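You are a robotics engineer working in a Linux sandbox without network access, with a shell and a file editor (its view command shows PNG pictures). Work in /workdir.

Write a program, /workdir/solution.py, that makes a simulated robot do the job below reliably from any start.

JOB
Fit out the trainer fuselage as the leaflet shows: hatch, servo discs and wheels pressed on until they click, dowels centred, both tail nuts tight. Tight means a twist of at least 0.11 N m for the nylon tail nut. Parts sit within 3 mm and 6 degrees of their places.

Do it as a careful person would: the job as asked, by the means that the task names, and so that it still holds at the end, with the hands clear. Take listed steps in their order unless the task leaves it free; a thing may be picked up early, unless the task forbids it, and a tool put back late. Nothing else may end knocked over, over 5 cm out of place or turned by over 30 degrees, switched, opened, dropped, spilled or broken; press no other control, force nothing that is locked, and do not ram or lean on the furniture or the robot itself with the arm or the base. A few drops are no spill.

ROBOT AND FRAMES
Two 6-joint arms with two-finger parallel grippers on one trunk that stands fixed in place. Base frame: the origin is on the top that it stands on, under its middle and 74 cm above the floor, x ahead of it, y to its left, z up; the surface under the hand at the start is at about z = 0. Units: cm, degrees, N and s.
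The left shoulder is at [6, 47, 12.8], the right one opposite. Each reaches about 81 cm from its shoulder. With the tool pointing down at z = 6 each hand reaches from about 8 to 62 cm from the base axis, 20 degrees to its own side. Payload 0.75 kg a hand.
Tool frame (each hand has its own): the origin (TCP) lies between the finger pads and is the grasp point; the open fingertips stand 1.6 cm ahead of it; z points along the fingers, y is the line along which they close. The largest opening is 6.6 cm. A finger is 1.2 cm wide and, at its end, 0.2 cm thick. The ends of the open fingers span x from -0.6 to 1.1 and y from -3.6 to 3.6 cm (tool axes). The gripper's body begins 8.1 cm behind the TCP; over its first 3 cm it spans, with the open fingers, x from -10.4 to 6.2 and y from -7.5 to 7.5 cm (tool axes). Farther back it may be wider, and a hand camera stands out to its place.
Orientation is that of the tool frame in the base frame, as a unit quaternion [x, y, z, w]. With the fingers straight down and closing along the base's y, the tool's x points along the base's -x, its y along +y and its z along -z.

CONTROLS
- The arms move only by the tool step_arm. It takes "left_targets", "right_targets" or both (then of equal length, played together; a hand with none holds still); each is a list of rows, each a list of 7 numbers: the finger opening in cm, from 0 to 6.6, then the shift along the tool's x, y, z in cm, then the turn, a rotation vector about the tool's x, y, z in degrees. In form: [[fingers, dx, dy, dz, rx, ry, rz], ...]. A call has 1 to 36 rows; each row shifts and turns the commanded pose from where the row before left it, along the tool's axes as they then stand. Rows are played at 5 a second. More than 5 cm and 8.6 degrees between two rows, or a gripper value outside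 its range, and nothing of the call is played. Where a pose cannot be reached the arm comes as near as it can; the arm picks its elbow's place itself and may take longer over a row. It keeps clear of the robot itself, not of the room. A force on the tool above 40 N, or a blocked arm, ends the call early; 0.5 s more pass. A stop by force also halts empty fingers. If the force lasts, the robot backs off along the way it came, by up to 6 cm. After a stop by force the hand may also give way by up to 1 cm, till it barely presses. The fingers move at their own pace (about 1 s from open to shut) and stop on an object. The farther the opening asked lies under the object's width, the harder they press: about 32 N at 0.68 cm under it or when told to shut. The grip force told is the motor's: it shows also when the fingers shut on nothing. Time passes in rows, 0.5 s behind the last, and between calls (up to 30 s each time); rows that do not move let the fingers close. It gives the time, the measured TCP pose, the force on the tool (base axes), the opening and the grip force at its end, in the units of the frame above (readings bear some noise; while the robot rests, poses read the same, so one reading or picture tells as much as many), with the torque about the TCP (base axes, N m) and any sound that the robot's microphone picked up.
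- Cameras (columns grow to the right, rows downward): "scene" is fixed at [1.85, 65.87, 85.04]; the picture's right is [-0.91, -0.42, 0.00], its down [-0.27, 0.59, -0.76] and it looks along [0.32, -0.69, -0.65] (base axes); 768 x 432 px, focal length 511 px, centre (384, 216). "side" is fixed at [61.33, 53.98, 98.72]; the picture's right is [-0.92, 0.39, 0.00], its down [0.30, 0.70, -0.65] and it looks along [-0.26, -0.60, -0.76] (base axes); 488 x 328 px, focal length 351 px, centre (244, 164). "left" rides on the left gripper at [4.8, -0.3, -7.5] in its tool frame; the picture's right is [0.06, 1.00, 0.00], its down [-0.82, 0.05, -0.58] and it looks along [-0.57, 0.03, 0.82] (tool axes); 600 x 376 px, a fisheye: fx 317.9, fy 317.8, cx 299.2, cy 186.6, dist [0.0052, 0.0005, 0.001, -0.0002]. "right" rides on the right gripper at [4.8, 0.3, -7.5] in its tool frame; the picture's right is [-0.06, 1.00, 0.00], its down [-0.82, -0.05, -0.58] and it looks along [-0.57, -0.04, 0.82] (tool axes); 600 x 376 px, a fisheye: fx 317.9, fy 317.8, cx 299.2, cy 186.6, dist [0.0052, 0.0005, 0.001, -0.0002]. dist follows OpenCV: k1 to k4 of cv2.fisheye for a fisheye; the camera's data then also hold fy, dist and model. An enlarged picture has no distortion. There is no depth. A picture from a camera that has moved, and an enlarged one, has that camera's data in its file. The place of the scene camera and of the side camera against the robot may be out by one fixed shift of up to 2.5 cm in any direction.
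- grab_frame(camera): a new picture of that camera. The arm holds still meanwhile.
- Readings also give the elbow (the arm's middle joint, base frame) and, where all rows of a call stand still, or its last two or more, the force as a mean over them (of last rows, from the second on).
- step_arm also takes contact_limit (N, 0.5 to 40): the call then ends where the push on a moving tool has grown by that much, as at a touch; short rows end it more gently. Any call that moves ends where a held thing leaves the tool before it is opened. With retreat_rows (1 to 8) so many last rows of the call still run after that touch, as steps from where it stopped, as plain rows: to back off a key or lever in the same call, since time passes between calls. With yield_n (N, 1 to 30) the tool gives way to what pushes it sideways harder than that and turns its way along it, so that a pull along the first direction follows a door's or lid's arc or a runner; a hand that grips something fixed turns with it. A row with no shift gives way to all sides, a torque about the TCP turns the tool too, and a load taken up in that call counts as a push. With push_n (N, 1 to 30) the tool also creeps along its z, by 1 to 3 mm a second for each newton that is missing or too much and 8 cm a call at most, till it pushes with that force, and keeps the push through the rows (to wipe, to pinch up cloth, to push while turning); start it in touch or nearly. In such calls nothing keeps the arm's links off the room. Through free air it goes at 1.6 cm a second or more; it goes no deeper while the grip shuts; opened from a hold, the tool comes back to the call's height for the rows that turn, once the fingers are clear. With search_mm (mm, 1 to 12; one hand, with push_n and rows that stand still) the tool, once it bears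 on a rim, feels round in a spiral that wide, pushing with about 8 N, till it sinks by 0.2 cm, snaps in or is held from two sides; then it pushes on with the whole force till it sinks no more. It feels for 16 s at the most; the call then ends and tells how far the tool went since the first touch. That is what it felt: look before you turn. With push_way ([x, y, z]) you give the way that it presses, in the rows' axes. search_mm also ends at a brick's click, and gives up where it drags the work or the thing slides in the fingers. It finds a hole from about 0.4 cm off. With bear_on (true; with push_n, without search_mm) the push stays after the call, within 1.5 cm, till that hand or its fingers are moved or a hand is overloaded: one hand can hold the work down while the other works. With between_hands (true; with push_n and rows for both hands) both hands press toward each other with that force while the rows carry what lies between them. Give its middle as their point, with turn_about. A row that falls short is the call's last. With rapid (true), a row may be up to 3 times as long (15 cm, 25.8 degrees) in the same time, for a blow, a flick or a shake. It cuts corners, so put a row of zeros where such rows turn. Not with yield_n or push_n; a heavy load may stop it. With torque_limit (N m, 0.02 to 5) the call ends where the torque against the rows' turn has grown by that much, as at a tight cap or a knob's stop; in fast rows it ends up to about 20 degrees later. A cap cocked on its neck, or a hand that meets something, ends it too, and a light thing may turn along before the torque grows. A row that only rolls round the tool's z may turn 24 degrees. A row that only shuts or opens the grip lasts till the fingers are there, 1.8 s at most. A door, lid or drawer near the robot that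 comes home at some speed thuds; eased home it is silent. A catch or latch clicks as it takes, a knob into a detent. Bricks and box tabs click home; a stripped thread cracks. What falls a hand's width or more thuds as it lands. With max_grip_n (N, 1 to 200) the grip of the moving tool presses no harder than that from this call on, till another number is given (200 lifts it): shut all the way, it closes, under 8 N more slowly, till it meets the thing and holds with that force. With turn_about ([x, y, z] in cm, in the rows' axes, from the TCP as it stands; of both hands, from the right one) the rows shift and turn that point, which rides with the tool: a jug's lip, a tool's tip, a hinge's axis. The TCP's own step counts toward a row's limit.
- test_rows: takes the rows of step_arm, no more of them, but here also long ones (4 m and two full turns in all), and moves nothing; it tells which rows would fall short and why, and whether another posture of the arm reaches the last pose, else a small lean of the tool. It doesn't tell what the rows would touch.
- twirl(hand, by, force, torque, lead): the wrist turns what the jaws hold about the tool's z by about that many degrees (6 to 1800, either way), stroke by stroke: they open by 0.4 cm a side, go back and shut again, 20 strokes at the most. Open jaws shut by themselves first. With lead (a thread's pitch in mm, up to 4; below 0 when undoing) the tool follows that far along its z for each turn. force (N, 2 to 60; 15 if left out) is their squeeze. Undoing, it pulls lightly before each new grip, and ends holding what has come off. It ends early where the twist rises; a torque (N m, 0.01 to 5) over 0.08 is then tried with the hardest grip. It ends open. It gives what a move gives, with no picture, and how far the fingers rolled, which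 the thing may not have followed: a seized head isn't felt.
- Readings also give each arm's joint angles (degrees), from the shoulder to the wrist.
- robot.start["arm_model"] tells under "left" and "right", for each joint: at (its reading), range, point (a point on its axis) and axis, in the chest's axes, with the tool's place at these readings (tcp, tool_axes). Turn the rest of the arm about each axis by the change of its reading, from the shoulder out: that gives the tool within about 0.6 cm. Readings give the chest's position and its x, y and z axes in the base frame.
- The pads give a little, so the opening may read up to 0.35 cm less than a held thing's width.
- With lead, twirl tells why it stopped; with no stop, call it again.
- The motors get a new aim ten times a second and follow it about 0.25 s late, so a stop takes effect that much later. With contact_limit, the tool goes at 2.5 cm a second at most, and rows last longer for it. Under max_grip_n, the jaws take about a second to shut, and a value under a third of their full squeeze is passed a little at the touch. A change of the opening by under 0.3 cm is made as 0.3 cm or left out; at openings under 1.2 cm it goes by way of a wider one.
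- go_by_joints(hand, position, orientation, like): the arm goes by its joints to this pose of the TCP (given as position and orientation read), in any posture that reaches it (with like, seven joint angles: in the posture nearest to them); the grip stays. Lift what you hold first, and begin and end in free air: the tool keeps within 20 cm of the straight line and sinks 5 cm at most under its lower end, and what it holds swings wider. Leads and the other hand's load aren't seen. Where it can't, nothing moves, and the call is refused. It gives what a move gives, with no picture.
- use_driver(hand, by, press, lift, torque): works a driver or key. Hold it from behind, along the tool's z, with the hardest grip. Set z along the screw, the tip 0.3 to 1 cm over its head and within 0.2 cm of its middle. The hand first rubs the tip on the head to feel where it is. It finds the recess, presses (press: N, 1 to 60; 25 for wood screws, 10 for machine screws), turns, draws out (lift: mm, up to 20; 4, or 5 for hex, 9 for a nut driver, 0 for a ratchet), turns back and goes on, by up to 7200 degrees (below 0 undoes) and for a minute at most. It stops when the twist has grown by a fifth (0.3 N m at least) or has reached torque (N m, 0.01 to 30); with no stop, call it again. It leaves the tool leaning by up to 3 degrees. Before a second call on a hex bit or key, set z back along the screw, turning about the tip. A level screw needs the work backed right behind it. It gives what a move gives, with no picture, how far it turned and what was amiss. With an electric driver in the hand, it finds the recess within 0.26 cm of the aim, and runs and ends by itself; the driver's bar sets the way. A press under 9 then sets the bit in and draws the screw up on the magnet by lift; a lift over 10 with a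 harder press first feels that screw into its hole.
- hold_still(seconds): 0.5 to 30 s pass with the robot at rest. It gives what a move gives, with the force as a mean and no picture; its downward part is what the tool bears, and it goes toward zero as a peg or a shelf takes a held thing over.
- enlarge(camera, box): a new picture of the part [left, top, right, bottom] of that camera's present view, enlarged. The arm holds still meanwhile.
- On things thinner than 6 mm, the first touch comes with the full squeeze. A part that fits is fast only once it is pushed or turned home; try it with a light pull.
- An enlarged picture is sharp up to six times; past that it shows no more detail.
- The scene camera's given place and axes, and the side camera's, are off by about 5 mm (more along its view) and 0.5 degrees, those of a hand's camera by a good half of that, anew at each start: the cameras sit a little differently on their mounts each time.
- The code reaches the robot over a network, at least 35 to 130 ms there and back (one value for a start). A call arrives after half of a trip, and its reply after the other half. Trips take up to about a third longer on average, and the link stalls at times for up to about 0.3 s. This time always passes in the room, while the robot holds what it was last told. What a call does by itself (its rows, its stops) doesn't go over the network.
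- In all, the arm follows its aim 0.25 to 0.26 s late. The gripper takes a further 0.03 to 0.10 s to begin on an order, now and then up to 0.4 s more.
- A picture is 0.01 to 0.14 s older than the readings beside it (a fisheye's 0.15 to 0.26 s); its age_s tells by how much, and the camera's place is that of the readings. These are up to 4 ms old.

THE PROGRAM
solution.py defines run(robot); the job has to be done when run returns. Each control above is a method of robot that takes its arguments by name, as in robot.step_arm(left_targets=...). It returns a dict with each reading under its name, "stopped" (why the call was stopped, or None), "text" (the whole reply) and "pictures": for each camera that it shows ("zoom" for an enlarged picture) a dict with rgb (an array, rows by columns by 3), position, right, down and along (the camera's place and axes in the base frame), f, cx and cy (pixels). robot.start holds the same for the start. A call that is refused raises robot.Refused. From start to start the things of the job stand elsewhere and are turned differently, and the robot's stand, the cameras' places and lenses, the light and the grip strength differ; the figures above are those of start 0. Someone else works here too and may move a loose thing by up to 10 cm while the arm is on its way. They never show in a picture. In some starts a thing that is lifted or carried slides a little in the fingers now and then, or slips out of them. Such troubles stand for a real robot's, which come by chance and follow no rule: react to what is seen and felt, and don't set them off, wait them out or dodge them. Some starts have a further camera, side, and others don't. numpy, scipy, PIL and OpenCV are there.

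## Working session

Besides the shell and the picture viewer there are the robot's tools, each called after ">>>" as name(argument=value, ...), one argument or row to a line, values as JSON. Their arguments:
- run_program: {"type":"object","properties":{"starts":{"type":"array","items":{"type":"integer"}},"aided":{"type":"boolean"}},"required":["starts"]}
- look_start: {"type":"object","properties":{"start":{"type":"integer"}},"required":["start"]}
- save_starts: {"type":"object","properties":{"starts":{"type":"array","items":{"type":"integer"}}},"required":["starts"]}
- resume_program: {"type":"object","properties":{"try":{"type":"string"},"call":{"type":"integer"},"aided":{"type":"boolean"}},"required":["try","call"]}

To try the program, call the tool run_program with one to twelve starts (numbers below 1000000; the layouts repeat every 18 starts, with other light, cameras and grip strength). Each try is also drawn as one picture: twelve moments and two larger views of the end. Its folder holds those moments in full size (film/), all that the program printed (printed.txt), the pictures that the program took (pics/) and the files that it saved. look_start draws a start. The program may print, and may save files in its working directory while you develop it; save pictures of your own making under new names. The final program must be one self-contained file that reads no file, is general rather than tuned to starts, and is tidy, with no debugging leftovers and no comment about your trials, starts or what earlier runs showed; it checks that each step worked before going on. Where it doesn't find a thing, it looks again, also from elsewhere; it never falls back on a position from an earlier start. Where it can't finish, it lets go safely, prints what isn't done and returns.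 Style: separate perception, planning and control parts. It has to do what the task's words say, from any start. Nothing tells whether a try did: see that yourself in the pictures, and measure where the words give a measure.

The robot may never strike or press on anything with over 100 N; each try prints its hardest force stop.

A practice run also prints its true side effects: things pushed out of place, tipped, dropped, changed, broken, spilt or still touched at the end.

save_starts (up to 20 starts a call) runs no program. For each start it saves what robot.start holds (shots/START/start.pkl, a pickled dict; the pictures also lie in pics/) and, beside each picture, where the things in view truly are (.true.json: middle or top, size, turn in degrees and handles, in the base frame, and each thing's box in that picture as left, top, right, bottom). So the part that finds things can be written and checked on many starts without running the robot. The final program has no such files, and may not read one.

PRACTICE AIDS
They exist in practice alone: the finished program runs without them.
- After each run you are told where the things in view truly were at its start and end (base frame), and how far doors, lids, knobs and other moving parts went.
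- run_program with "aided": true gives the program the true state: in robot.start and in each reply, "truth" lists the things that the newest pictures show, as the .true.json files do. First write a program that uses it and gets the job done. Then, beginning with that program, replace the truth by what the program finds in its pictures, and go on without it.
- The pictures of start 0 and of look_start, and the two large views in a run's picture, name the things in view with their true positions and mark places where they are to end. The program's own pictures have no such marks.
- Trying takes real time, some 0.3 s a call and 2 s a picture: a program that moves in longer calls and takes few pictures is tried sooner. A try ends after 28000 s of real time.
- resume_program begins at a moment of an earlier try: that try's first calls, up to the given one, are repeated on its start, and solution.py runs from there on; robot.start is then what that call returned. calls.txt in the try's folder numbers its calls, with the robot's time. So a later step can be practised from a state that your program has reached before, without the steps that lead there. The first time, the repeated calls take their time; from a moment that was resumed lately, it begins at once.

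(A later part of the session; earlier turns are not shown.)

```bash
cd /workdir; cat src/60_hand.py src/65_insert.py
```

```text
# ======================================================================================================
# CONTROL: one arm. Its soft joints sag, and trail their aims by an amount that depends on the way they last went.
# ======================================================================================================
def signs(values):
    return np.where(values > 0, 1, -1)


def circling(way, sizes, step):
    """Vectors of these sizes across a way, each turned on by `step` degrees."""
    first, turns = unit(np.cross(way, [1, 0, 0])), np.radians(step * np.arange(len(sizes)))
    return sizes[:, None] * (np.outer(np.cos(turns), first) + np.outer(np.sin(turns), np.cross(way, first)))


class Hand:
    SOFTNESS = np.array([0.68, 0.26, 0.24, 1.1, 0.45, 2.8])  # degrees for a newton metre

    def __init__(self, robot, calibration, side):
        self.robot, self.calibration, self.side, self.arm = robot, calibration, side, calibration.arms[side]
        self.ways, self.bias, self.fingers = np.zeros(6), np.zeros(6), MAX_OPENING
        self.load, self.hold, self.span, self.sounds = None, None, 0.0, ""
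        self.read(robot.start)
        self.send(self.joints)

    def read(self, reply):
        self.reply, self.joints = reply, self.arm.solve(read_pose(reply, self.side))
        self.opening = reply[self.side + "_gripper_width"]
        self.sounds += str(reply.get("heard") or "")
        if reply.get("stopped"):
            self.command = read_pose(reply, self.side)
        if self.load and self.opening < self.span - min(0.8, 0.6 * self.span):
            self.load.pose, self.load = self.tool @ self.hold, None
            raise Trouble("it slipped out of the fingers")
        if reply.get("stopped"):
            raise Stopped(reply["stopped"])

    @property
    def tool(self):
        return self.calibration.tool(self.side, self.joints)

    def balls(self, opening=None):
        fingers = hand_balls(self.opening if opening is None else opening)
        return np.vstack([fingers, moved_balls(self.hold, SKINS[self.load.kind])]) if self.load else fingers

    def lag(self, joints, ways):
        upper, fore, hand = np.sin(np.radians([joints[1] + self.arm.bend, joints[1] + joints[2], joints[1] + joints[2] + joints[4]]))
        sag = np.array([0, 0.8 * upper + 0.65 * fore + 0.15 * hand, 0.52 * fore + 0.35 * hand, 0, 0.2 * hand, 0])
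        return sag + self.bias - ways * np.array([0.34, 0.17 + 0.47 * abs(sag[1]), 0.45, 0.15, 0.15, 0.2])

    def order(self, control, **arguments):
        try:
            self.read(control(**arguments))
        except self.robot.Refused:
            self.command = read_pose(self.reply, self.side)
            raise Trouble("out of reach")

    def send(self, joints):
        """Has the joints go straight to these readings, which is the most exact way to make a short move."""
        self.aim, self.command = joints, self.arm.tool(joints - self.lag(joints, self.ways))
        self.order(self.robot.go_by_joints, hand=self.side, position=self.command[:3, 3].tolist(),
                   orientation=Rotation.from_matrix(self.command[:3, :3]).as_quat().tolist(), like=self.reply[self.side + "_joint angles"])

    def play(self, poses, **options):
        """Sends poses (as the robot reads them) in rows."""
        rows = []
        for goal in poses:
            start = self.command
            count = int(max(np.linalg.norm(goal[:3, 3] - start[:3, 3]) / 4.8, angle_between(start, goal) / 8.3)) + 1
            for n in range(1, count + 1):
                step, self.command = inverse(self.command) @ blend(start, goal, n / count), blend(start, goal, n / count)
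                rows.append([float(v) for v in (self.fingers, *step[:3, 3], *np.degrees(turn_vector(step)))])
        for first in range(0, len(rows), 36):
            self.order(self.robot.step_arm, **{self.side + "_targets": rows[first:first + 36]}, **options)
            if "out of reach" in self.reply["text"]:
                self.command = read_pose(self.reply, self.side)
                raise Trouble("out of reach")

    def turn_to(self, before, after):
        self.ways = np.where(np.abs(after - before) > 0.02, signs(after - before), self.ways)

    def follow(self, path, opening=None, **options):
        """Has the joints themselves follow a path of readings and come to rest; the fingers may be set first."""
        poses, self.fingers = ([], self.fingers) if opening is None else ([self.command], opening)
        for before, after in zip(path, path[1:]):
            self.turn_to(before, after)
            poses.append(self.arm.tool(after - self.lag(after, self.ways)))
        self.aim = path[-1]
        self.play(poses + poses[-1:], **options)

    def travel(self, corners):
        """Goes by way of corners in joint space, slowly near both ends."""
        marks = np.r_[0, np.cumsum([self.arm.sweep(*pair) for pair in zip(corners, corners[1:])])]
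        stops = [0.0]
        while stops[-1] < marks[-1]:
            stops.append(stops[-1] + min(3.6, 1.2 + 0.5 * stops[-1], 0.7 + 0.35 * (marks[-1] - stops[-1])))
        stops = np.array(stops) * marks[-1] / max(stops[-1], 1e-9)
        self.follow(np.array([np.interp(stops, marks, joint) for joint in np.transpose(corners)]).T)

    def line(self, start, goal, step):
        count = int(max(np.linalg.norm(goal[:3, 3] - start[:3, 3]), angle_between(start, goal) / 4) / step) + 1
        path = self.calibration.joints(self.side, np.array([blend(start, goal, n / count) for n in range(count + 1)]))
        if np.isnan(path).any():
            raise Trouble("out of reach")
        return path

    def slide(self, goal, step=1.0):
        """Moves the tool in a straight line through free air."""
        self.follow(self.line(self.tool, goal, step))

    def stroke(self, start, goal, step=0.4, **options):
        """Goes on from where the tool has homed in, perhaps into touch."""
        self.follow(self.line(start, goal, step), **options)

    def step(self, goal):
        """Goes on to a pose close to the one last aimed at."""
        joints = self.calibration.joints(self.side, goal)
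        if np.isnan(joints).any():
            raise Trouble("out of reach")
        self.turn_to(self.aim, joints)
        self.send(joints)

    def miss(self, goal, point):
        return apply(self.tool, point) - apply(goal, point)

    def creep(self, goal, way, before, trust=0.5, run_up=1.6):
        """One step of an approach along `way` on which each joint keeps turning one way; `trust` is how much of the
        step's error is put down to the joints' lag. With none, the joints take up their places for the approach."""
        back = min(before, 0.25 + (before - 0.25) * (run_up - 0.25) / 1.35) if before > 0.25 else before
        onward, end, *backs = self.calibration.joints(self.side, np.array([pose(d * way) @ goal for d in (0.2, 0, -back, -back / 2)]))
        near = next((joints for joints in backs if self.arm.slack(joints) > -4), end)
        ways, start = signs(onward - end), self.joints
        aim = near if before < 0.3 else end - ways * np.maximum(ways * (end - near), 0.4 * before)
        if np.isnan(aim + onward).any():
            raise Trouble("out of reach")
        self.ways = ways if trust or before < 0.3 else signs(aim - start)
        self.send(aim)
        if before > 0:
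            told = (self.ways * (self.joints - start) > 0.08) | (self.ways * (aim - self.joints) > 0)
            self.bias = np.clip(self.bias + (trust or 0.7) * told * (self.joints - aim), -1.5, 1.5)

    def push(self, goals, point, forces):
        """Aims so far beyond poses that the tool, held there at one of its points, pushes with these forces in turn."""
        path, poses = self.calibration.joints(self.side, np.broadcast_to(goals, (len(forces), 4, 4))), []
        if np.isnan(path).any():
            raise Trouble("out of reach")
        for before, joints, force in zip([path[0], *path], path, forces @ self.calibration.fuselage[:3, :3].T):
            self.turn_to(before, joints)
            torque = np.r_[force, np.cross(apply(self.arm.tool(joints), point), force)] @ np.degrees(self.arm.twists(joints)) / 100
            poses.append(self.arm.tool(joints - self.lag(joints, self.ways) + self.SOFTNESS * torque))
        self.play(poses)

    def wiggle(self, goal, point, way, force):
        """Pushes along `way` while nudging the tool round and round, so that friction does not keep it from giving way."""
        nudges = circling(way, np.array([0, 2, 4, 4, 4, 4, 4, 3, 1.5, 0, 0]), 72)
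        here, onward = self.calibration.joints(self.side, np.array([goal, pose(0.2 * way) @ goal]))
        self.ways = np.nan_to_num(np.tanh((onward - here) / 0.1))
        self.push(goal, point, np.outer(np.minimum(1, 0.4 + 0.2 * np.arange(11)), force * way) + nudges)

    def rub(self, goal, point, way, force, reach):
        """Slides the tool round in a widening spiral, and back to its middle, while it pushes along `way`."""
        moves = circling(way, reach * np.r_[0, np.linspace(0.25, 1, 31), 0.6, 0.3, 0, 0], 30)
        self.push(np.array([pose(move) @ goal for move in moves]), point, np.outer(np.ones(len(moves)), force * way))

    def set_fingers(self, opening, **options):
        self.fingers = float(np.clip(opening, 0, MAX_OPENING))
        self.play([self.command], **options)

    def picture(self, box):
        reply = self.robot.enlarge(camera=self.side, box=box)
        self.sounds += str(reply.get("heard") or "")
        return reply["pictures"]["zoom"]

    def clicked(self):
        return "snap" in self.sounds or "click" in self.sounds


# ======================================================================================================
# CONTROL: putting a part in
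# ======================================================================================================
class Insertion:
    """Brings the load of a hand home. Distances are reckoned back from the part's place, against the seat's way."""

    def __init__(self, job, hand, plan):
        self.job, self.hand, self.plan, self.seat, self.way = job, hand, plan, plan.seat, plan.seat.way
        self.offset, hand.sounds = np.eye(4), ""

    def tool(self, before):
        return self.offset @ self.seat.before(before) @ self.plan.seated @ inverse(self.hand.hold)

    @property
    def point(self):
        return self.hand.hold[:3, 3]

    @property
    def short(self):
        return -self.hand.miss(self.tool(0), self.point) @ self.way

    def carry_out(self):
        hand, seat = self.hand, self.seat
        if not seat.holds(hand.tool @ hand.hold):
            self.job.move(hand, self.tool(seat.clear))
            self.job.take_bearings(hand)
            self.enter(seat.gate)
        if seat.second and self.short > seat.second.before - 0.6:
            self.thread(seat.second)
        if seat.depth > 0.6:
            self.advance(seat.short)
        for _ in range(4):
            if seat.second and 0.06 < abs(self.short) < 1:
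                hand.creep(self.tool(-0.5 * self.short), np.sign(self.short) * self.way, 0)
        print(seat.name, "short", self.short, hand.sounds)  # DBG
        if seat.clicks and not seat.short and not hand.clicked():
            self.press(self.tool(self.short), self.point)
        self.let_go()

    def enter(self, gate):
        """Finds the way through a gate, aiming a little differently each time that it fails."""
        hand, seat, aims = self.hand, self.seat, Aims(self.seat, gate)
        points = apply(inverse(self.plan.seated) @ seat.pose, gate.points)
        misses = lambda: hand.miss(self.tool(gate.before), apply(hand.hold, points))
        for attempt in range(8):
            self.offset = aims.best()
            for _ in range(3):
                for before, trust in ((1.6, 0), (1.1, 1), (0.65, 0.7)):
                    hand.creep(self.tool(gate.before), self.way, before, trust, seat.clear - gate.before)
                self.job.take_bearings(hand)
                hand.creep(self.tool(gate.before), self.way, 0.25)
                if np.linalg.norm(np.cross(misses().mean(0), self.way)) < 0.8 * gate.capture:
                    break
            self.offset = globals().get("MISAIM", lambda s, a: np.eye(4))(seat, attempt) @ self.offset  # DBG
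            hand.creep(self.tool(gate.before), self.way, -0.15)
            tried, tip = hand.tool @ hand.hold @ inverse(seat.before(gate.before) @ self.plan.seated), apply(hand.hold, points.mean(0))
            print(seat.name, "try", attempt, "miss", misses().mean(0))  # DBG
            if gate.before < 0.6:
                if not seat.clicks or self.snap_on(tip, 0.4 + 0.04 * attempt):
                    return
            else:
                hand.creep(self.tool(gate.before), self.way, -0.55)
                for last in (False, True):
                    if min(misses() @ self.way) > 0.3:
                        self.job.take_bearings(hand)
                    if min(misses() @ self.way) > 0.3:
                        return
                    if not last:
                        hand.wiggle(self.tool(self.short), tip, self.way, 5)
                        hand.creep(self.tool(gate.before), self.way, -0.7)
                        print("wiggled", misses().mean(0))  # DBG
            aims.rule_out(tried)
        raise Trouble("it does not go in")

    def snap_on(self, tip, most):
        """Feels a shallow part into its seat, and presses it only if it has sunk to less than `most` short."""
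        hand, entered = self.hand, self.seat.depth - 0.15
        hand.wiggle(self.tool(entered), tip, self.way, 4)
        print("light", hand.miss(self.tool(0), tip), hand.sounds)  # DBG
        if self.short > entered + 0.05:
            hand.rub(self.tool(self.short - 0.05), tip, self.way, 3, 0.26)
            hand.wiggle(self.tool(entered), tip, self.way, 4)
            print("rubbed", hand.miss(self.tool(0), tip), hand.sounds)  # DBG
        if self.short < most:
            self.press(self.tool(self.short), tip)
        if self.short < -0.3 and not hand.clicked():
            raise Trouble("it found nothing to hold it")
        return hand.clicked()

    def press(self, goal, point):
        """Pushes harder and harder till a click is heard, and lets up again."""
        for share in (0.45, 0.72, 1):
            try:
                if not self.hand.clicked():
                    self.hand.wiggle(goal, point, self.way, share * self.seat.clicks)
                    print("press", share, self.hand.miss(goal, point), self.hand.reply[self.hand.side + "_force"], self.hand.sounds)  # DBG
            except Stopped:
                print("press stopped", share, self.hand.reply["stopped"], self.hand.miss(goal, point), self.hand.sounds)  # DBG
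                break
        self.hand.push(goal, point, np.outer([4, 0, 0], self.way))

    def advance(self, end):
        """Goes on in short strokes for as long as the load follows; tells whether it got to the end."""
        for _ in range(8):
            now = self.short
            if now < end + 0.15:
                break
            goal = max(now - 1.5, end - 0.05)
            self.hand.stroke(self.tool(now), self.tool(goal))
            if self.short > goal + 0.3:
                self.hand.wiggle(self.tool(self.short), self.point, self.way, 5)
                print("stuck", now, goal, self.short)  # DBG
            if self.short > now - 0.1:
                break
        return self.short < end + 0.3

    def thread(self, gate):
        """Finds the second hole for a rod that is through the first. The rod tips in the fingers as the hand rises and
        sinks, so its end is rubbed up and down the far wall."""
        hand, aims = self.hand, Aims(self.seat, gate)
        self.advance(gate.before + 0.9)
        for attempt in range(6):
            self.offset = aims.best()
            hand.stroke(hand.tool, self.tool(gate.before + 1.2))
            self.job.take_bearings(hand, measure_hold=False)
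            hand.stroke(hand.tool, self.tool(gate.before - 0.65), 0.3)
            wall = self.short
            print("thread", attempt, hand.miss(self.tool(gate.before), self.point))  # DBG
            for rise in np.interp(np.arange(1, 25), (0, 6, 18, 24), (0, -0.42, 0.42, 0)) if wall > gate.before - 0.4 else ():
                hand.step(shift(z=rise) @ self.tool(wall - 0.5))
                print("  scan", round(rise, 2), hand.miss(self.tool(gate.before), self.point), hand.reply[hand.side + "_force"])  # DBG
                if self.short < wall - 0.28:
                    break
            if self.short < max(wall - 0.28, gate.before - 0.4):
                self.offset = shift(z=hand.miss(self.tool(self.short), self.point)[2]) @ self.offset
                if self.advance(gate.before - 1.1):
                    return
            aims.rule_out(self.offset)
        raise Trouble("it does not find the second hole")

    def let_go(self):
        hand, plan = self.hand, self.plan
        plan.thing.pose, hand.load = hand.tool @ hand.hold, None
        hand.set_fingers(plan.grip.loose)
        if self.seat.clicks and self.seat.short and not hand.clicked():
            self.shove()
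        self.job.back_off(hand, approach_distance(self.seat.kind, plan.grip))

    def shove(self):
        """Pushes a wheel home along its axle with the edges of the half open fingers."""
        hand, plan, seat = self.hand, self.plan, self.seat
        edge = touching_distance(Room(placed(WHEEL.solids, plan.seated)), plan.put(), hand_balls(4.5), self.way)
        tool, short = lambda before: seat.before(edge + before) @ plan.put(), seat.shortfall(plan.thing.pose)[0]
        hand.slide(tool(short + 0.2), 0.4)
        hand.set_fingers(4.5)
        print("shove from", hand.miss(tool(0), (0.3, 0, 0.8)), hand.opening)  # DBG
        hand.stroke(tool(short + 0.2), tool(0.1), 0.25)
        print("shoved", edge, short, hand.miss(tool(0), (0.3, 0, 0.8)), hand.sounds)  # DBG
        self.press(tool(0.1), (0.5, 0, 0.8))
        plan.thing.pose = plan.seated
        hand.slide(tool(0.7), 0.4)
```

```bash
cd /workdir; cat src/70_job.py
```

```text
# ======================================================================================================
# THE JOB
# ======================================================================================================
WIDE, CLOSE = [95, 0, 505, 10], [100, 0, 500, 200]
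FUSELAGE_VIEWS = [("right", (-25, 2, 10)), ("right", (-50, 0, 10)), ("left", (-6, 2, 10))]
TABLE_VIEWS = [(14, -9), (15, 12), (14, 27), (-6, 22), (-26, 22), (-46, 21), (-65, 14), (-66, -2)]
APPROACH = ((1.5, 0), (0.8, 1), (0.2, 0.7))


class Job:
    def __init__(self, robot):
        self.robot, self.calibration, self.scene = robot, Calibration(robot.start), Scene()
        self.planner = Planner(self.calibration, self.scene)
        self.hands = {side: Hand(robot, self.calibration, side) for side in SIDES}

    # ---- moving and looking
    def go(self, hand, joints, opening=None):
        hand.fingers = hand.fingers if opening is None else opening
        balls = hand.balls() if opening is None else np.vstack([hand.balls(), hand.balls(opening)])
        hand.travel(self.planner.route(hand.side, hand.joints, joints, balls, hand.load))

    def park(self, hand):
        if np.abs(hand.joints - PARKED[hand.side]).max() > 5:
            self.go(hand, PARKED[hand.side])

    def move(self, hand, tool, opening=None):
        """Takes a tool to a pose, after sending the other arm home."""
        self.park(next(other for other in self.hands.values() if other is not hand))
        joints = self.calibration.joints(hand.side, tool)
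        if np.isnan(joints).any():
            raise Trouble("out of reach")
        self.go(hand, joints, opening)

    def look(self, hand, box):
        return Sight(self.calibration, hand.side, hand.picture(box), hand.opening)

    def look_at(self, point, sides=SIDES, distance=38):
        side, tool = self.planner.view(np.array(point, float), distance, sides)
        self.move(self.hands[side], tool, MAX_OPENING)
        return self.look(self.hands[side], WIDE)

    # ---- finding things
    def survey(self):
        picture = Picture(self.robot.start["pictures"]["scene"])
        colouring = Colouring(picture, inverse(self.calibration.fuselage) @ picture.camera)
        self.calibration.move_fuselage(notice_fuselage(colouring, (24, 15, 20)))
        sights = []
        for side, point in FUSELAGE_VIEWS:
            sight = self.look_at(point, [side], 34)
            sight.fix_on_fingers()
            if not sights:
                self.calibration.move_fuselage(notice_fuselage(sight.colouring(), (9, 6, 4), sight.hand()))
            if not sight.fix_on_fuselage():
                raise Trouble("the fuselage was not found")
            sights.append(sight)
        sights = []
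        for x, y in TABLE_VIEWS:
            sights.append(self.look_at((x, y, 0), ["left" if x > -15 else "right"]))
            sights[-1].fix_on_fuselage()
        for thing in self.scene.adopt([thing for sight in sights for thing in sight.candidates(KIT)]):
            self.scene.stands += placed(thing.kind.stand, thing.pose)

    def update_from(self, sight):
        """Forgets the loose things that a picture should show and doesn't, and takes in the missing ones that it shows."""
        sight.fix_on_fuselage(self.scene.solids())
        for thing in list(self.scene.loose):
            if sight.shows(thing):
                seen = sight.measure(thing, thing.leeway(0.2, 2), self.scene.solids(thing))
                if seen.quality < 0.5:
                    self.scene.loose.remove(thing)
        self.scene.adopt(sight.candidates([kind for kind in KIT if self.scene.missing(kind)]))

    def search(self, kind, last):
        """Looks for a missing thing: first where it was last, then farther and farther from there."""
        for x, y in [last, *sorted(TABLE_VIEWS, key=lambda view: np.linalg.norm(view - last))]:
            self.update_from(self.look_at((x, y, 0)))
            if not self.scene.missing(kind):
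                return

    def locate(self, hand, thing):
        """Measures from close by where a thing lies."""
        seen = self.look(hand, CLOSE).measure(thing, thing.leeway(0.4, 4), self.scene.solids(thing))
        if seen.quality < 0.52:
            raise Trouble("it is not where it was")
        thing.pose = seen.pose

    # ---- picking up
    def take(self, hand, plan):
        thing, grip = plan.thing, plan.grip
        back = approach_distance(thing.kind, grip)
        self.move(hand, plan.pick(back), grip.open)
        thing.pose = plan.lying
        self.locate(hand, thing)
        plan.lying = thing.pose
        way = plan.pick()[:3, 2]
        for before, trust in APPROACH:
            hand.creep(plan.pick(back - 2.2), way, before, trust)
        if back > 4:
            hand.stroke(plan.pick(back - 2), plan.pick(1.2), 0.7)
        hand.creep(plan.pick(0.6), way, 0.05, 0.6)
        hand.creep(plan.pick(), way, 0)
        hand.set_fingers(0)
        print(thing.kind.name, "grip miss", hand.miss(plan.pick(), (0.3, 0, 1.6)), "width", hand.opening - grip.width, "tilt", 180 - lean(hand.tool), hand.side, hand.reply[hand.side + "_finger_force"])  # DBG
        if abs(hand.opening - grip.width + 0.15) > 0.4 or hand.opening < 0.15:
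            raise Trouble("the fingers missed it")
        hand.load, hand.hold, hand.span = thing, inverse(hand.tool) @ thing.pose, hand.opening

    def check_hold(self, hand, measure=True):
        """Takes a picture and measures in it how the load sits in the fingers."""
        sight, kind, others = self.look(hand, CLOSE), hand.load.kind, self.scene.solids(hand.load)
        tip = shift(0.3, 0, 1.2)
        if measure:
            held = sight.measure_held(kind, hand.hold, doubt(0.15, 2.5, tip), others)
            for enough, along, about in ((0.85, 0.5, 8), (0.5, 1.0, 20)):
                if held.quality < enough:
                    slid = sight.measure_held(kind, hand.hold, doubt([along, 0.1, along], [2.5, about, 2.5], tip), others)
                    held = slid if slid.quality > max(held.quality + 0.06, 0.5) else held
            if held.quality < 0.33:
                raise Trouble("it is not in the hand as it was")
            hand.hold = held.pose
        sight.carried = placed(kind.solids, hand.hold)
        return sight

    def make_room(self, thing, seat):
        """Swings the tailplane round on its stand, to where the hand has room to grip it."""
        hand = self.hands["right"]
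        self.move(hand, shift(z=3) @ self.planner.nudge(thing, seat)[0], 3)
        self.locate(hand, thing)
        start, goal, due = self.planner.nudge(thing, seat)
        self.move(hand, shift(z=3) @ start, 0)
        for before, trust in (*APPROACH, (0, 0.5)):
            hand.creep(start, -UP, before, trust)
        print("nudging", thing.pose[:3, 3], heading(thing.pose), start[:3, 3], start[:3, 2], hand.miss(start, (0.3, 0, 1.6)))  # DBG
        hand.stroke(start, goal, 0.3)
        thing.pose = due
        hand.stroke(goal, blend(goal, start, 0.25))
        hand.slide(shift(z=4) @ hand.tool)
        hand.set_fingers(3)
        self.locate(hand, thing)
        print("dragged to", thing.pose[:3, 3], heading(thing.pose), "due", due[:3, 3], heading(due))  # DBG

    # ---- putting in
    def take_bearings(self, hand, measure_hold=True):
        self.check_hold(hand, measure_hold).fix_on_fuselage(self.scene.solids(hand.load))

    def back_off(self, hand, distance):
        hand.slide(self.planner.withdrawal(hand.side, hand.tool, hand.balls(), distance))

    def inspect(self, hand, plan):
        """Whether the part that was just let go is seen to sit in its place."""
        thing, seat, sight = plan.thing, plan.seat, self.look(hand, CLOSE)
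        sight.fix_on_fuselage(self.scene.solids())
        leeway = doubt(0.2, 2.5, pose(thing.centre))
        if seat.second:
            thing.pose = seat.before(seat.shortfall(thing.pose)[0]) @ plan.seated
            leeway = doubt(0.03 + 0.35 * np.abs(seat.way), 0.4, pose(thing.centre))
        seen = sight.measure(thing, leeway, self.scene.solids(thing))
        short, aside = seat.shortfall(seen.pose)
        print(seat.name, "seen", seen.quality, "short", short, "aside", aside, "angle", angle_between(seen.pose, plan.seated))  # DBG
        if seen.quality < 0.45:
            raise Trouble("it is not where it was put")
        thing.pose = seen.pose
        if seat.clicks:
            return hand.clicked() and np.hypot(short, aside) < 0.6
        return aside < 0.3 and abs(short - seat.short) < (0.2 if seat.second else 0.3)

    def put_back(self, hand, plan):
        """Draws the load out of its seat and lays it where it came from."""
        short, aside = plan.seat.shortfall(hand.tool @ hand.hold)
        if short < plan.seat.clear and aside < 1.5:
            hand.slide(plan.seat.before(plan.seat.clear - short) @ hand.tool, 0.5)
        spot = Seat.spot(plan.thing.kind, plan.lying)
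        Insertion(self, hand, Plan(0, plan.side, plan.grip, plan.thing, plan.lying, spot, plan.lying)).carry_out()

    # ---- tightening
    def tighten(self, nut, seat):
        """Turns a nut stroke by stroke till it stops the hand twice running; tells whether it is then seen to be down."""
        side, tools, entry = self.planner.swing(nut, seat)
        hand, stops = self.hands[side], 0
        self.move(hand, tools[entry] @ shift(z=-2.5), NUT_OPENING)
        self.look(hand, CLOSE).fix_on_fuselage(self.scene.solids())
        for before, trust in (*APPROACH, (0, 0.5)):
            hand.creep(tools[entry], tools[entry][:3, 2], before, trust)
        marks = np.linspace(0, len(tools) - 1, int(len(tools) / 1.5) + 2)
        path = np.array([np.interp(marks, np.arange(len(tools)), joint) for joint in self.calibration.joints(side, tools).T]).T
        reached = lambda: np.linalg.norm(path - hand.joints, axis=1).argmin()
        print(seat.name, "swing", len(tools), entry, tools[0][:3, 2], tools[-1][:3, 2])  # DBG
        for stroke in range(800 // (len(tools) - 3)):
            hand.follow(path[reached()::-1], NUT_OPENING)
            if stroke and not stops:
                hand.bias = np.clip(hand.bias + 0.5 * (hand.joints - path[0]), -1.5, 1.5)
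            miss = hand.miss(tools[0], (0.3, 0, 1.2)) @ tools[0][:3, :3]  # DBG
            try:
                hand.follow(path, 0, torque_limit=0.16)
                stops = 0
            except Stopped:
                stops += 1
            print("stroke", stroke, miss, reached(), "of", len(path), hand.opening, -hand.reply[side + "_moment"][2], hand.reply["stopped"] or "", hand.sounds)  # DBG
            if stops > 2:
                break
        hand.set_fingers(NUT_OPENING)
        self.back_off(hand, 3)
        sight = self.look(hand, CLOSE)
        sight.fix_on_fuselage(self.scene.solids())
        seen = sight.measure(nut, doubt(0.2, 1, pose(nut.centre)), self.scene.solids(nut))
        print(seat.name, "strokes", stroke, "seen", seen.quality, seen.pose[:3, 3] - seat.pose[:3, 3])  # DBG
        return stops > 2

    # ---- the steps
    def next_plan(self, seat):
        """The next move that brings a part nearer to this seat."""
        if self.scene.missing(seat.kind):
            self.search(seat.kind, seat.pose[:2, 3] + (0, 15))
        things = [thing for thing in self.scene.loose if thing.kind is seat.kind]
        if not things:
            raise Trouble("it was not found")
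        covered = [thing for thing in self.planner.covered(seat) if thing.kind is NUT] if seat.kind is TAILPLANE else []
        plan = covered and self.planner.relay(covered[0], SEATS[15])
        return plan or self.planner.choose([thing for thing in things if seat.holds(thing.pose)] or things, seat)

    def carry_out(self, plan):
        hand = self.hands[plan.side]
        hand.sounds = ""
        self.take(hand, plan)
        if not plan.seat.holds(plan.lying):
            hand.slide(self.planner.lift(hand.side, hand.tool, hand.balls(), plan.thing))
            self.check_hold(hand)
        Insertion(self, hand, plan).carry_out()
        return self.inspect(hand, plan)

    def recover(self, plan):
        """Frees the hand after a trouble, and finds the part again; tells whether it is in its place after all."""
        hand, thing = self.hands[plan.side], plan.thing
        self.planner.setbacks.append((plan.side, plan.put() if hand.load else plan.pick()))
        if hand.load and not plan.seat.holds(plan.lying) and not hand.clicked():
            with contextlib.suppress(Trouble):
                self.put_back(hand, plan)
        if hand.load or hand.fingers < hand.opening or hand.fingers == 0:
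            if hand.load:
                thing.pose, hand.load = hand.tool @ hand.hold, None
            hand.set_fingers(hand.opening + 1.3)
            self.back_off(hand, 4)
        if plan.seat.holds(thing.pose):
            with contextlib.suppress(Trouble):
                return self.inspect(hand, plan)
        self.scene.loose.remove(thing)
        self.search(thing.kind, thing.centre[:2])
        return False

    def fit_part(self, seat):
        """Fits a part in its seat, in a limited number of moves."""
        for _ in range(9):
            plan = self.next_plan(seat)
            if plan is None and seat.kind is TAILPLANE:
                self.make_room(next(thing for thing in self.scene.loose if thing.kind is TAILPLANE), seat)
                continue
            if plan is None:
                raise Trouble("no grip reaches both the part and its place")
            try:
                placed_well = self.carry_out(plan)
            except Trouble as trouble:
                print(seat.name, "TROUBLE", trouble, "at", plan.thing.centre, "from", apply(plan.lying, plan.thing.kind.centre))  # DBG
                placed_well = self.recover(plan)
            if placed_well and plan.seat is seat:
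                plan.thing.pose = plan.seated
                self.scene.loose.remove(plan.thing)
                self.scene.fitted.append(plan.thing)
                return plan.thing
            if plan.seat is seat:  # DBG
                print(seat.name, "NOT SEATED")  # DBG
        raise Trouble("it would not go into its place")

    def do_step(self, seat):
        thing = self.fit_part(seat)
        if seat.kind is NUT and not self.tighten(thing, seat):
            raise Trouble("it did not come tight")


def run(robot):
    job = Job(robot)
    job.survey()
    for seat in SEATS:
        try:
            job.do_step(seat)
        except Trouble as trouble:
            print(seat.name, "FAILED", trouble)
    for hand in job.hands.values():
        job.park(hand)
```

```bash
cd /workdir; cat src/10_geometry.py src/15_arm.py src/20_solids.py src/30_shapes.py src/32_parts.py
```

```text
import contextlib
import copy
import itertools

import cv2
import numpy as np
from scipy import ndimage
from scipy.spatial import ConvexHull
from scipy.spatial.transform import Rotation

# ======================================================================================================
# GEOMETRY  (centimetres and degrees; a pose is a 4 x 4 matrix)
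# ======================================================================================================
UP = np.array([0.0, 0.0, 1.0])
RANDOM = np.random.default_rng(1)


def pose(position=(0, 0, 0), turn=None):
    matrix = np.eye(4)
    matrix[:3, 3] = position
    if turn is not None:
        matrix[:3, :3] = turn
    return matrix


def shift(x=0.0, y=0.0, z=0.0):
    return pose((x, y, z))


def spin(axis, degrees):
    """A turn about "x", "y", "z" or a unit vector."""
    axis = np.eye(3)["xyz".index(axis)] if isinstance(axis, str) else np.asarray(axis, float)
    return pose(turn=turn_matrix(axis * np.radians(degrees)))


def turn_matrix(vector):
    return cv2.Rodrigues(np.asarray(vector, float))[0]


def turn_vector(matrix):
    return Rotation.from_matrix(matrix[:3, :3]).as_rotvec()


def inverse(matrix):
    return pose(-matrix[:3, :3].T @ matrix[:3, 3], matrix[:3, :3].T)


def apply(matrix, points):
    return np.asarray(points, float) @ matrix[:3, :3].T + matrix[:3, 3]


def unit(vector):
    vector = np.asarray(vector, float)
    return vector / np.maximum(np.linalg.norm(vector, axis=-1, keepdims=True), 1e-12)


def angle_between(first, second):
    return np.degrees(np.linalg.norm(turn_vector(inverse(first) @ second)))


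def heading(matrix):
    return np.degrees(np.arctan2(matrix[1, 0], matrix[0, 0]))


def lean(matrix):
    return np.degrees(np.arccos(np.clip(matrix[2, 2], -1, 1)))


def wrap(degrees, period=360.0):
    return (degrees + period / 2) % period - period / 2


def blend(first, second, share):
    turn = first[:3, :3] @ turn_matrix(share * turn_vector(inverse(first) @ second))
    return pose(first[:3, 3] + share * (second[:3, 3] - first[:3, 3]), turn)


def twist_pose(twist):
    """The small motion [shift, turn in radians] as a pose."""
    return pose(twist[:3], turn_matrix(twist[3:]))


def pose_twist(matrix):
    return np.r_[matrix[:3, 3], turn_vector(matrix)]


def adjoint(matrix):
    """Carries a twist from a frame into the frame in which that one has this pose."""
    turn, (x, y, z) = matrix[:3, :3], matrix[:3, 3]
    result = np.kron(np.eye(2), turn)
    result[:3, 3:] = np.array([[0, -z, y], [z, 0, -x], [-y, x, 0]]) @ turn
    return result


def doubt(shifts, turns, frame=None):
    """Covariance of a twist with these deviations (cm, degrees) along and about the axes of a frame."""
    spread = np.r_[np.broadcast_to(shifts, 3), np.radians(np.broadcast_to(turns, 3))]
    root = np.diag(spread) if frame is None else adjoint(frame) * spread
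    return root @ root.T


def carried(covariance, frame):
    return adjoint(frame) @ covariance @ adjoint(frame).T



# ======================================================================================================
# KINEMATICS
# ======================================================================================================
class Kinematics:
    """Waist, shoulder, elbow and a roll-pitch-roll wrist, with the lengths and limits of the robot's arm model."""

    def __init__(self, start, side):
        model, joints = start["arm_model"][side], [0, 1, 3, 4, 5, 6]
        points = np.array(model["point"])
        upper = points[3] - points[1]
        self.shoulder = points[1] + [0, 0, start["chest position"][2]]
        self.lengths = np.linalg.norm([upper, points[5] - points[3], model["tcp"] - points[5]], axis=1)
        self.bend = np.degrees(np.arctan2(np.cross(UP, upper) @ model["axis"][1], upper[2])) - model["at"][1]
        self.limits = np.array(model["range"])[joints]

    def frames(self, joints):
        """The frames of the six joints, then the tool's."""
        upper = self.lengths[0] * np.array([np.sin(np.radians(self.bend)), 0, np.cos(np.radians(self.bend))])
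        links = [self.shoulder, 0 * UP, upper, self.lengths[1] * UP, 0 * UP, 0 * UP]
        frames = [np.eye(4)]
        for link, axis, angle in zip(links, "zyyzyz", joints):
            frames.append(frames[-1] @ pose(link) @ spin(axis, angle))
        return frames[1:] + [frames[-1] @ shift(z=self.lengths[2])]

    def tool(self, joints):
        return self.frames(joints)[-1]

    def twists(self, joints):
        """The motion of the tool, as a twist in the base frame, for one degree of each joint (columns)."""
        axes = [(frame[:3, 3], frame[:3, "xyz".index(axis)]) for frame, axis in zip(self.frames(joints), "zyyzyz")]
        return np.radians([np.r_[np.cross(point, axis), axis] for point, axis in axes]).T

    def solve(self, tools):
        """Joint angles for tool poses, with the elbow up and the wrist bent down; NaN where they are too far."""
        upper, fore, hand = self.lengths
        x, y, z = np.moveaxis(tools[..., :3, 3] - hand * tools[..., :3, 2] - self.shoulder, -1, 0)
        waist, distance = np.arctan2(y, x), np.sqrt(x * x + y * y + z * z)
        with np.errstate(invalid="ignore"):
            fold = np.arccos((distance ** 2 - upper ** 2 - fore ** 2) / (2 * upper * fore))
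        raised = np.arctan2(np.hypot(x, y), z) - np.arctan2(fore * np.sin(fold), upper + fore * np.cos(fold))
        c, s, cp, sp = np.cos(waist), np.sin(waist), np.cos(raised + fold), np.sin(raised + fold)
        forearm = np.moveaxis(np.array([[c * cp, s * cp, -sp], [-s, c, 0 * c], [c * sp, s * sp, cp]]), (0, 1), (-2, -1))
        w = forearm @ tools[..., :3, :3]
        wrist = np.arctan2(w[..., 1, 2], w[..., 0, 2]), np.arccos(w[..., 2, 2].clip(-1, 1)), np.arctan2(w[..., 2, 1], -w[..., 2, 0])
        return np.degrees(np.stack([waist, raised, fold, *wrist], axis=-1)) + [0, -self.bend, self.bend, 0, 0, 0]

    @staticmethod
    def sweep(first, second):
        """Roughly how many centimetres the hand travels between two sets of joint angles."""
        return np.linalg.norm((second - first) * [0.85, 0.85, 0.7, 0.35, 0.35, 0.2])

    def slack(self, joints):
        """Degrees left to the nearest joint limit, stretched elbow or straight wrist; below zero out of reach."""
        low = np.maximum(self.limits[:, 0], [-110, -180, self.bend + 12, -110, 14, -180])
        high = np.minimum(self.limits[:, 1], [110, 180, 165, 110, 180, 180])
        return np.nan_to_num(np.minimum(joints - low, high - joints).min(-1), nan=-90)

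# ======================================================================================================
# SHAPES: everything is a union of convex solids
# ======================================================================================================
COLOURS = {
    "mat": (90, 108, 100), "red": (170, 48, 44), "white": (215, 217, 217), "ply": (185, 165, 126),
    "brown": (82, 58, 42), "black": (36, 37, 38), "foam": (46, 46, 54), "navy": (24, 28, 66),
    "blue": (48, 76, 146), "yellow": (200, 158, 40), "slate": (66, 71, 76), "rack": (94, 106, 122),
    "cream": (218, 217, 202), "beech": (134, 102, 70), "brass": (140, 122, 80), "lining": (176, 174, 168),
    "steel": (150, 152, 156), "hole": (70, 70, 70),
}
COLOUR_NAMES = list(COLOURS)
LOG_COLOURS = np.log(np.array(list(COLOURS.values())) + 20.0)
CHANGEABLE = np.array([name in ("steel", "brass", "hole") for name in COLOUR_NAMES])
DULL = np.array([name in ("steel", "hole", "lining", "slate") for name in COLOUR_NAMES])


class Solid:
    """The convex hull of points. `faces` gives other colours by outward direction; a solid that is not `traced`
    hides what lies behind it but its own outline is not looked for."""

    def __init__(self, points, colour, faces=(), traced=True):
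        self.points = np.asarray(points, float)
        self.colour, self.faces, self.traced = colour, faces, traced
        self.planes = None

    def prepare(self):
        if self.planes is not None:
            return self
        hull = ConvexHull(self.points)
        _, first, face = np.unique(np.round(hull.equations, 5) + 0.0, axis=0, return_index=True, return_inverse=True)
        self.planes, face = hull.equations[first], face.ravel()
        facet, corner = np.nonzero(face[:, None] < face[hull.neighbors])
        self.ends = np.c_[hull.simplices[facet, (corner + 1) % 3], hull.simplices[facet, (corner + 2) % 3]]
        self.sides = np.c_[face[facet], face[hull.neighbors[facet, corner]]]
        normals = self.planes[:, :3]
        self.sharp = np.sum(normals[self.sides[:, 0]] * normals[self.sides[:, 1]], axis=1) < 0.6
        self.paint = np.full(len(normals), COLOUR_NAMES.index(self.colour))
        for direction, colour in self.faces:
            self.paint[normals @ direction > 0.9] = COLOUR_NAMES.index(colour)
        self.centre = (self.points.min(0) + self.points.max(0)) / 2
        self.radius = np.linalg.norm(self.points - self.centre, axis=1).max()
        return self

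    def moved(self, matrix, traced=None):
        other = copy.copy(self.prepare())
        other.points, other.centre = apply(matrix, self.points), apply(matrix, self.centre)
        normals = self.planes[:, :3] @ matrix[:3, :3].T
        other.planes = np.c_[normals, self.planes[:, 3] - normals @ matrix[:3, 3]]
        other.traced = self.traced if traced is None else self.traced and traced
        return other


def placed(solids, matrix, traced=None):
    return [solid.moved(matrix, traced) for solid in solids]


def span(size):
    return (-size / 2, size / 2) if np.isscalar(size) else size


def box(x, y, z, colour, rounding=0.0, **more):
    """Each extent is a pair of bounds, or a width about zero."""
    low, high = np.sort([span(x), span(y), span(z)], axis=1).T
    signs = np.array(list(itertools.product((-1, 1), repeat=3)))
    corners = np.where(signs < 0, low + rounding, high - rounding)
    if rounding:
        octant = unit([p for p in itertools.product(range(5), repeat=3) if sum(p) == 4])
        corners = (corners[:, None] + rounding * signs[:, None] * octant).reshape(-1, 3)
    return Solid(corners, colour, **more)


def prism(outline, axis, bounds, colour, **more):
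    return Solid([np.insert(np.array(p, float), "xyz".index(axis), b) for b in span(bounds) for p in outline], colour, **more)


def turned(profile, axis, centre, colour, sides=24, **more):
    """A turned solid from (radius, place along the axis) pairs; `centre` holds the two other coordinates."""
    angles = np.arange(sides) * 2 * np.pi / sides
    ring = np.c_[np.cos(angles), np.sin(angles)]
    points = [np.insert(ring * radius + centre, "xyz".index(axis), at, axis=1) for radius, at in profile]
    return Solid(np.vstack(points), colour, **more)


def rod(radius, axis, centre, bounds, colour, **more):
    return turned([(radius, at) for at in span(bounds)], axis, centre, colour, **more)


def cast(solids, rays):
    """Depth, colour index and normal of what rays from the origin meet first."""
    depth, paint, normal = np.full(len(rays), np.inf), np.zeros(len(rays), int), np.zeros((len(rays), 3))
    directions = unit(rays)
    for solid in solids:
        reach = solid.centre @ solid.centre - solid.radius ** 2
        near = np.nonzero(directions @ solid.centre > np.sqrt(reach))[0] if reach > 0 else np.arange(len(rays))
        if not len(near):
            continue
        slope = rays[near] @ solid.planes[:, :3].T
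        slope[slope == 0] = 1e-12
        crossing = -solid.planes[:, 3] / slope
        entries = np.where(slope < 0, crossing, -np.inf)
        face = entries.argmax(1)
        entry = entries[np.arange(len(near)), face]
        hit = (entry < np.where(slope > 0, crossing, np.inf).min(1)) & (entry > 0) & (entry < depth[near])
        depth[near[hit]], paint[near[hit]] = entry[hit], solid.paint[face[hit]]
        normal[near[hit]] = solid.planes[face[hit], :3]
    return depth, paint, normal


# The fuselage's frame: origin on the table under the firewall, x towards the nose, y to the aircraft's left.
RIM, TRAY, BAY_FLOOR, TAIL_SEAT = 13.0, 11.4, 8.2, 13.2
POCKETS = ((-16.0, 1.55, 2.65), (-21.0, 1.45, 2.3), (-25.5, 1.05, 2.05), (-29.9, 1.05, 2.05), (-34.3, 1.05, 2.05))
DOWEL_HOLES, DOWEL_HEIGHT = (-13.4, -37.6), 12.1
STUD_X, STUD_Y, STUD_TOP = -55.35, 3.3, 15.43
AXLE_X, AXLE_Z, COLLAR_Y, AXLE_END = -9.5, 4.0, 8.8, 11.0
END_WALL, BACK_WALL, TAPE_LINE = -76.5, -30.5, 26.0


def fuselage_shape():
    tray = dict(z=(TRAY - 0.5, TRAY), colour="brown", faces=[(UP, "ply")])
    solids = [box(x, 7.2, (6, RIM), "ply") for x in ((-0.5, 0), (-12.5, -12), (-39, -38.5))]
    front = -12.5
    for x, half_length, half_width in POCKETS:
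        solids.append(box((x + half_length, front), 7.2, **tray))
        front = x - half_length
        solids += [box((front, x + half_length), (side * half_width, side * 3.6), **tray) for side in (1, -1)]
    solids += [
        box((-38.5, front), 7.2, **tray),
        box((-23.5, -12.5), 7.2, (6, 9.9), "foam", traced=False),
        box((-38.5, -23.5), 7.2, (6, 6.4), "foam", traced=False),
        box((-12, -0.5), 7.2, (6, BAY_FLOOR), "ply"),
        box((-2.5, -2.0), 4.3, (BAY_FLOOR, 8.9), "black"),
        box((-11.7, -11.2), 4.3, (BAY_FLOOR, 8.9), "black"),
        Solid([(x, side * y, z) for x, y, heights in ((-39, 4, (6, RIM)), (-59.3, 0.9, (11, 12.92)))
               for side in (1, -1) for z in heights], "red"),
        box((STUD_X - 3, STUD_X + 3), 9.04, (12.92, TAIL_SEAT), "ply"),
        box((-45.5, -1.5), 11.0, (0, 1), "brown"),
        rod(1.4, "z", (2.2, 0), (9, 14.4), "steel", sides=12, traced=False),
        box((0, 5.7), 3.6, (8, 11), "steel", traced=False),
        turned([(1.8, 5.7), (1.7, 6.85), (1.2, 8), (0.1, 9.2)], "x", (0, 10), "red", sides=16),
        prism([(y, edge * z) for y, z in ((-10.5, 0.1), (-7, 0.9), (7, 0.9), (10.5, 0.1)) for edge in (1, -1)], "x", 0.7, "black",
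              traced=False).moved(shift(6.33, 0, 10) @ spin("x", -17)),
    ]
    for x in (-4.0, -32.5):
        solids.append(box((x - 0.75, x + 0.75), 8.0, (1, 6), "brown"))
        solids += [box((x - 0.75, x + 0.75), (side * 4.02, side * 5.2), (1, 8.5), "brown") for side in (1, -1)]
    for side in (1, -1):
        outward = np.array([0, side, 0])
        leg = (AXLE_X - 1.1, AXLE_X + 1.1)
        solids += [
            box((-39, 0), (side * 3.6, side * 4.01), (6, RIM), "ply", faces=[(outward, "white"), (-outward, "lining")]),
            box((-39, 0), (side * 4.0, side * 4.015), (8.72, 10.62), "red"),
            box((-39, 0), (side * 4.0, side * 4.015), (7.88, 8.32), "navy"),
            box((-5.23, -2.0), (side * 2.12, side * 2.63), (BAY_FLOOR, 8.9), "black"),
            box((-11.7, -8.46), (side * 2.12, side * 2.63), (BAY_FLOOR, 8.9), "black"),
            turned([(0.2, TAIL_SEAT), (0.2, STUD_TOP - 0.15), (0.11, STUD_TOP)], "z", (STUD_X, side * STUD_Y), "steel", sides=12),
            prism([(side * 3.5, 6.1), (side * 8.5, 5.13), (side * 8.5, 4.83), (side * 3.5, 5.8)], "x", leg, "steel"),
            box(leg, (side * 8.2, side * 8.5), (3.0, 5.13), "steel"),
            rod(0.5, "y", (AXLE_X, AXLE_Z), (side * 8.5, side * COLLAR_Y), "steel", sides=16),
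            turned([(0.19, side * COLLAR_Y), (0.19, side * (AXLE_END - 0.2)), (0.1, side * AXLE_END)], "y", (AXLE_X, AXLE_Z),
                   "steel", sides=12),
        ]
        solids += [rod(0.35, "y", (x, DOWEL_HEIGHT), (side * 3.595, side * 4.015), "hole") for x in DOWEL_HOLES]
    return solids


def bench_shape():
    """The table, the walls, the leaflets on their shelves and the other kit beyond the tape."""
    leaflet = [(-13.75, 10.65), (-26.2, 38.3), (BACK_WALL, 38.3), (BACK_WALL, 10.65)]
    return [
        box((-90, 90), (-50, 70), (-9, 0), "mat"), box((-99, END_WALL), (-50, 90), (0, 120), "lining"),
        box((-90, 90), (-50, BACK_WALL), (0, 120), "lining"), prism(leaflet, "x", (-58.5, -16.5), "white"),
        box((-59.1, -15.9), (BACK_WALL, -13.3), (9.3, 10.65), "ply"), prism(leaflet, "x", (35, 80), "white"),
        *[box((x - 0.6, x + 0.6), (BACK_WALL, -15.1), (0, 9.3), "ply") for x in (-57.5, -17.5)],
        box((35, 80), (BACK_WALL, -13.3), (0, 10.65), "ply"), box((TAPE_LINE + 2.5, 80), (-14, 22), (0, 4), "beech"),
        box((34, 80), (-14, 22), (0, 9), "black")]


class Kind:
    """A sort of thing. Its frame lies under its middle, x forward; it looks the same after `period` degrees about z.
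    `mark` is the colour by which it is first noticed; `stand` is what it is laid out on, at the height `raised`."""

    def __init__(self, name, solids, mark, period=360, stand=(), raised=0.0):
        self.name, self.solids, self.mark, self.period = name, solids, COLOUR_NAMES.index(mark), period
        self.stand, self.rests = stand, [shift(z=raised)]
        self.points = np.vstack([solid.points for solid in solids])
        self.centre = (self.points.min(0) + self.points.max(0)) / 2
        self.radius = np.linalg.norm(self.points - self.centre, axis=1).max()
        self.marked_area = max(ConvexHull(solid.points[:, :2]).volume for solid in solids if solid.colour == mark)


def mirrored(outline):
    return [(x, side * y) for x, y in outline for side in (1, -1)]


def bore(radius, centre, top):
    return rod(radius, "z", centre, (top - 0.1, top + 0.004), "hole", sides=16)


SHAFT_Y, SHAFT_TOP, FLANGE = 1.0, 4.2, 2.62
WHEEL_RADIUS, WHEEL_HALF_WIDTH, DOWEL_HALF_LENGTH, FIN_THICKNESS, RIB_Y = 2.75, 0.87, 5.8, 0.6, 6.8
TYRE = [(WHEEL_RADIUS - 0.6 + 0.6 * np.cos(a), WHEEL_HALF_WIDTH * np.sin(a)) for a in np.radians(np.arange(-90, 91, 22.5))]

FUSELAGE = Kind("fuselage", fuselage_shape(), "red")
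TANK = Kind("tank", [
    box(8.6, 4, (0, 3.8), "cream", 0.6), rod(0.87, "x", (0, 2.38), (4.3, 4.8), "black"),
    prism([(2.41, 0), (1.01, 0.8), (1.01, -0.8)], "z", (3.7, 3.804), "red"),
    *[rod(0.16, "x", (y, 2.35), (4.3, 5.6), "brass", sides=8) for y in (0.4, -0.4)]], "cream")
HATCH = Kind("hatch", [
    box(12.4, 8, (0.48, 0.96), "red", 0.18), box(3.4, 1.6, (0.7, 2.2), "white", 0.26),
    box(10.8, 6.9, (0, 0.48), "ply", traced=False)], "red", 180)
PACK = Kind("battery pack", [box(3, 5.2, (0, 2.8), "yellow", 0.37)], "yellow", 180)
RECEIVER = Kind("receiver", [box(2.8, 4.5, (0, 1.8), "slate", 0.18), box(2.2, 3.8, (1.7, 1.82), "white")], "white", 180)
SERVO = Kind("servo", [
    box(2, 4, (0, 3.6), "blue", 0.15), box(1.9, 5.4, (FLANGE, 2.83), "blue"), rod(0.8, "z", (0, SHAFT_Y), (3.5, 3.8), "blue"),
    turned([(0.26, 3.8), (0.26, 4.12), (0.2, SHAFT_TOP)], "z", (0, SHAFT_Y), "brass", sides=12)], "blue")
DISC = Kind("servo disc", [
    turned([(1.16, 0.38), (1.2, 0.42), (1.2, 0.8), (1.16, 0.84)], "z", (0, 0), "white", sides=32),
    rod(0.6, "z", (0, 0), (0, 0.38), "white"), turned([(0.3, 0.84), (0.24, 0.92)], "z", (0, 0), "steel", sides=16)], "white", 0)
DOWEL = Kind("dowel", [
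    turned([(0.22, -DOWEL_HALF_LENGTH), (0.3, -5.68), (0.3, 5.68), (0.22, DOWEL_HALF_LENGTH)], "y", (0, 0), "beech", sides=12)],
    "beech", 180, [box(2, (side * 3, side * 4.1), (-1.9, -0.1), "rack") for side in (1, -1)] + [box(3.3, 8.2, (-1.9, -1.6), "rack")], 1.9)
TAILPLANE = Kind("tailplane", [
    prism(mirrored([(4.0, 0), (1.8, 12), (0.6, 13), (-2.8, 13), (-3.6, 12.2)]), "z", (0, 0.6), "white"),
    *[box((-3.5, 1.7), (side * 8.6, side * 11.4), (0.5, 0.604), "red") for side in (1, -1)],
    *[bore(0.26, (0, side * STUD_Y), 0.6) for side in (1, -1)]], "white", 360,
    [box(7, (side * RIB_Y - 0.5, side * RIB_Y + 0.5), (-1.8, 0), "rack") for side in (1, -1)] + [box(7, 14, (-1.8, -1.5), "rack")], 1.8)
FIN = Kind("fin", [
    box(4, 9, (0, 0.4), "brown", faces=[(UP, "ply")]),
    prism([(4.0, 0.4), (-0.2, 10.4), (-1.2, 11.2), (-3.6, 11.2), (-4.4, 10), (-3.8, 0.4)], "y", FIN_THICKNESS, "red"),
    box((-3.9, 0.5), FIN_THICKNESS + 0.01, (6.72, 8.18), "white"),
    *[bore(0.26, (0, side * STUD_Y), 0.4) for side in (1, -1)]], "red")
NUT = Kind("tail nut", [rod(0.9, "z", (0, 0), (0, 1.1), "black"), bore(0.24, (0, 0), 1.1)], "black", 0)
WHEEL = Kind("wheel", [
    turned(TYRE, "y", (0, 0), "black"), rod(1.48, "y", (0, 0), 1.75, "lining"), rod(0.25, "y", (0, 0), 1.76, "hole", sides=12)],
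    "black", 180, [box(4.2, 2.9, (-3.05, -2.15), "rack"), box(8.6, 3.7, (-3.05, -2.75), "rack")], 3.05)


def finger_shape(opening):
    """Both fingers in the tool's frame."""
    root = [(-1.93, 0.49, -3.2), (1.73, 0.28, -3.2), (-2.1, 2.3, -3.2), (1.78, 2.36, -3.2)]
    tip = [(x, y, 1.6) for x in (-0.14, 0.87) for y in (-0.016, 0.15)]
    bulge = [(-2.57, 0.67, -5), (-2.57, 2.7, -5), (2.62, 0.8, -4.45), (2.62, 2.63, -4.45), (2.8, 0.8, -5.2), (2.8, 2.7, -5.2)]
    bulge += [(x, y, -8) for x in (-2, 2) for y in (0.45, 2.7)]
    return [Solid([(x, side * (y + opening / 2), z) for x, y, z in points], "black")
            for side in (1, -1) for points in (root + tip, root + bulge)]


def gripper_shape():
    """The gripper behind the fingers: rail, camera and its stalk, motor, the block on its back, and the wrist."""
    rail = prism([(-1.9, -8), (1.9, -8), (-3, -10.4), (2.8, -10.4)], "y", 15, "black")
    extents = [((2.8, 6.2), 2.8, (-10.4, -7.9)), ((-4, 1.5), 3.6, (-17, -10)), ((-11, -4), 5.6, (-14, -9.7)), (8, 8, (-24, -14))]
    return [rail] + [box(*extent, "black") for extent in extents]
```

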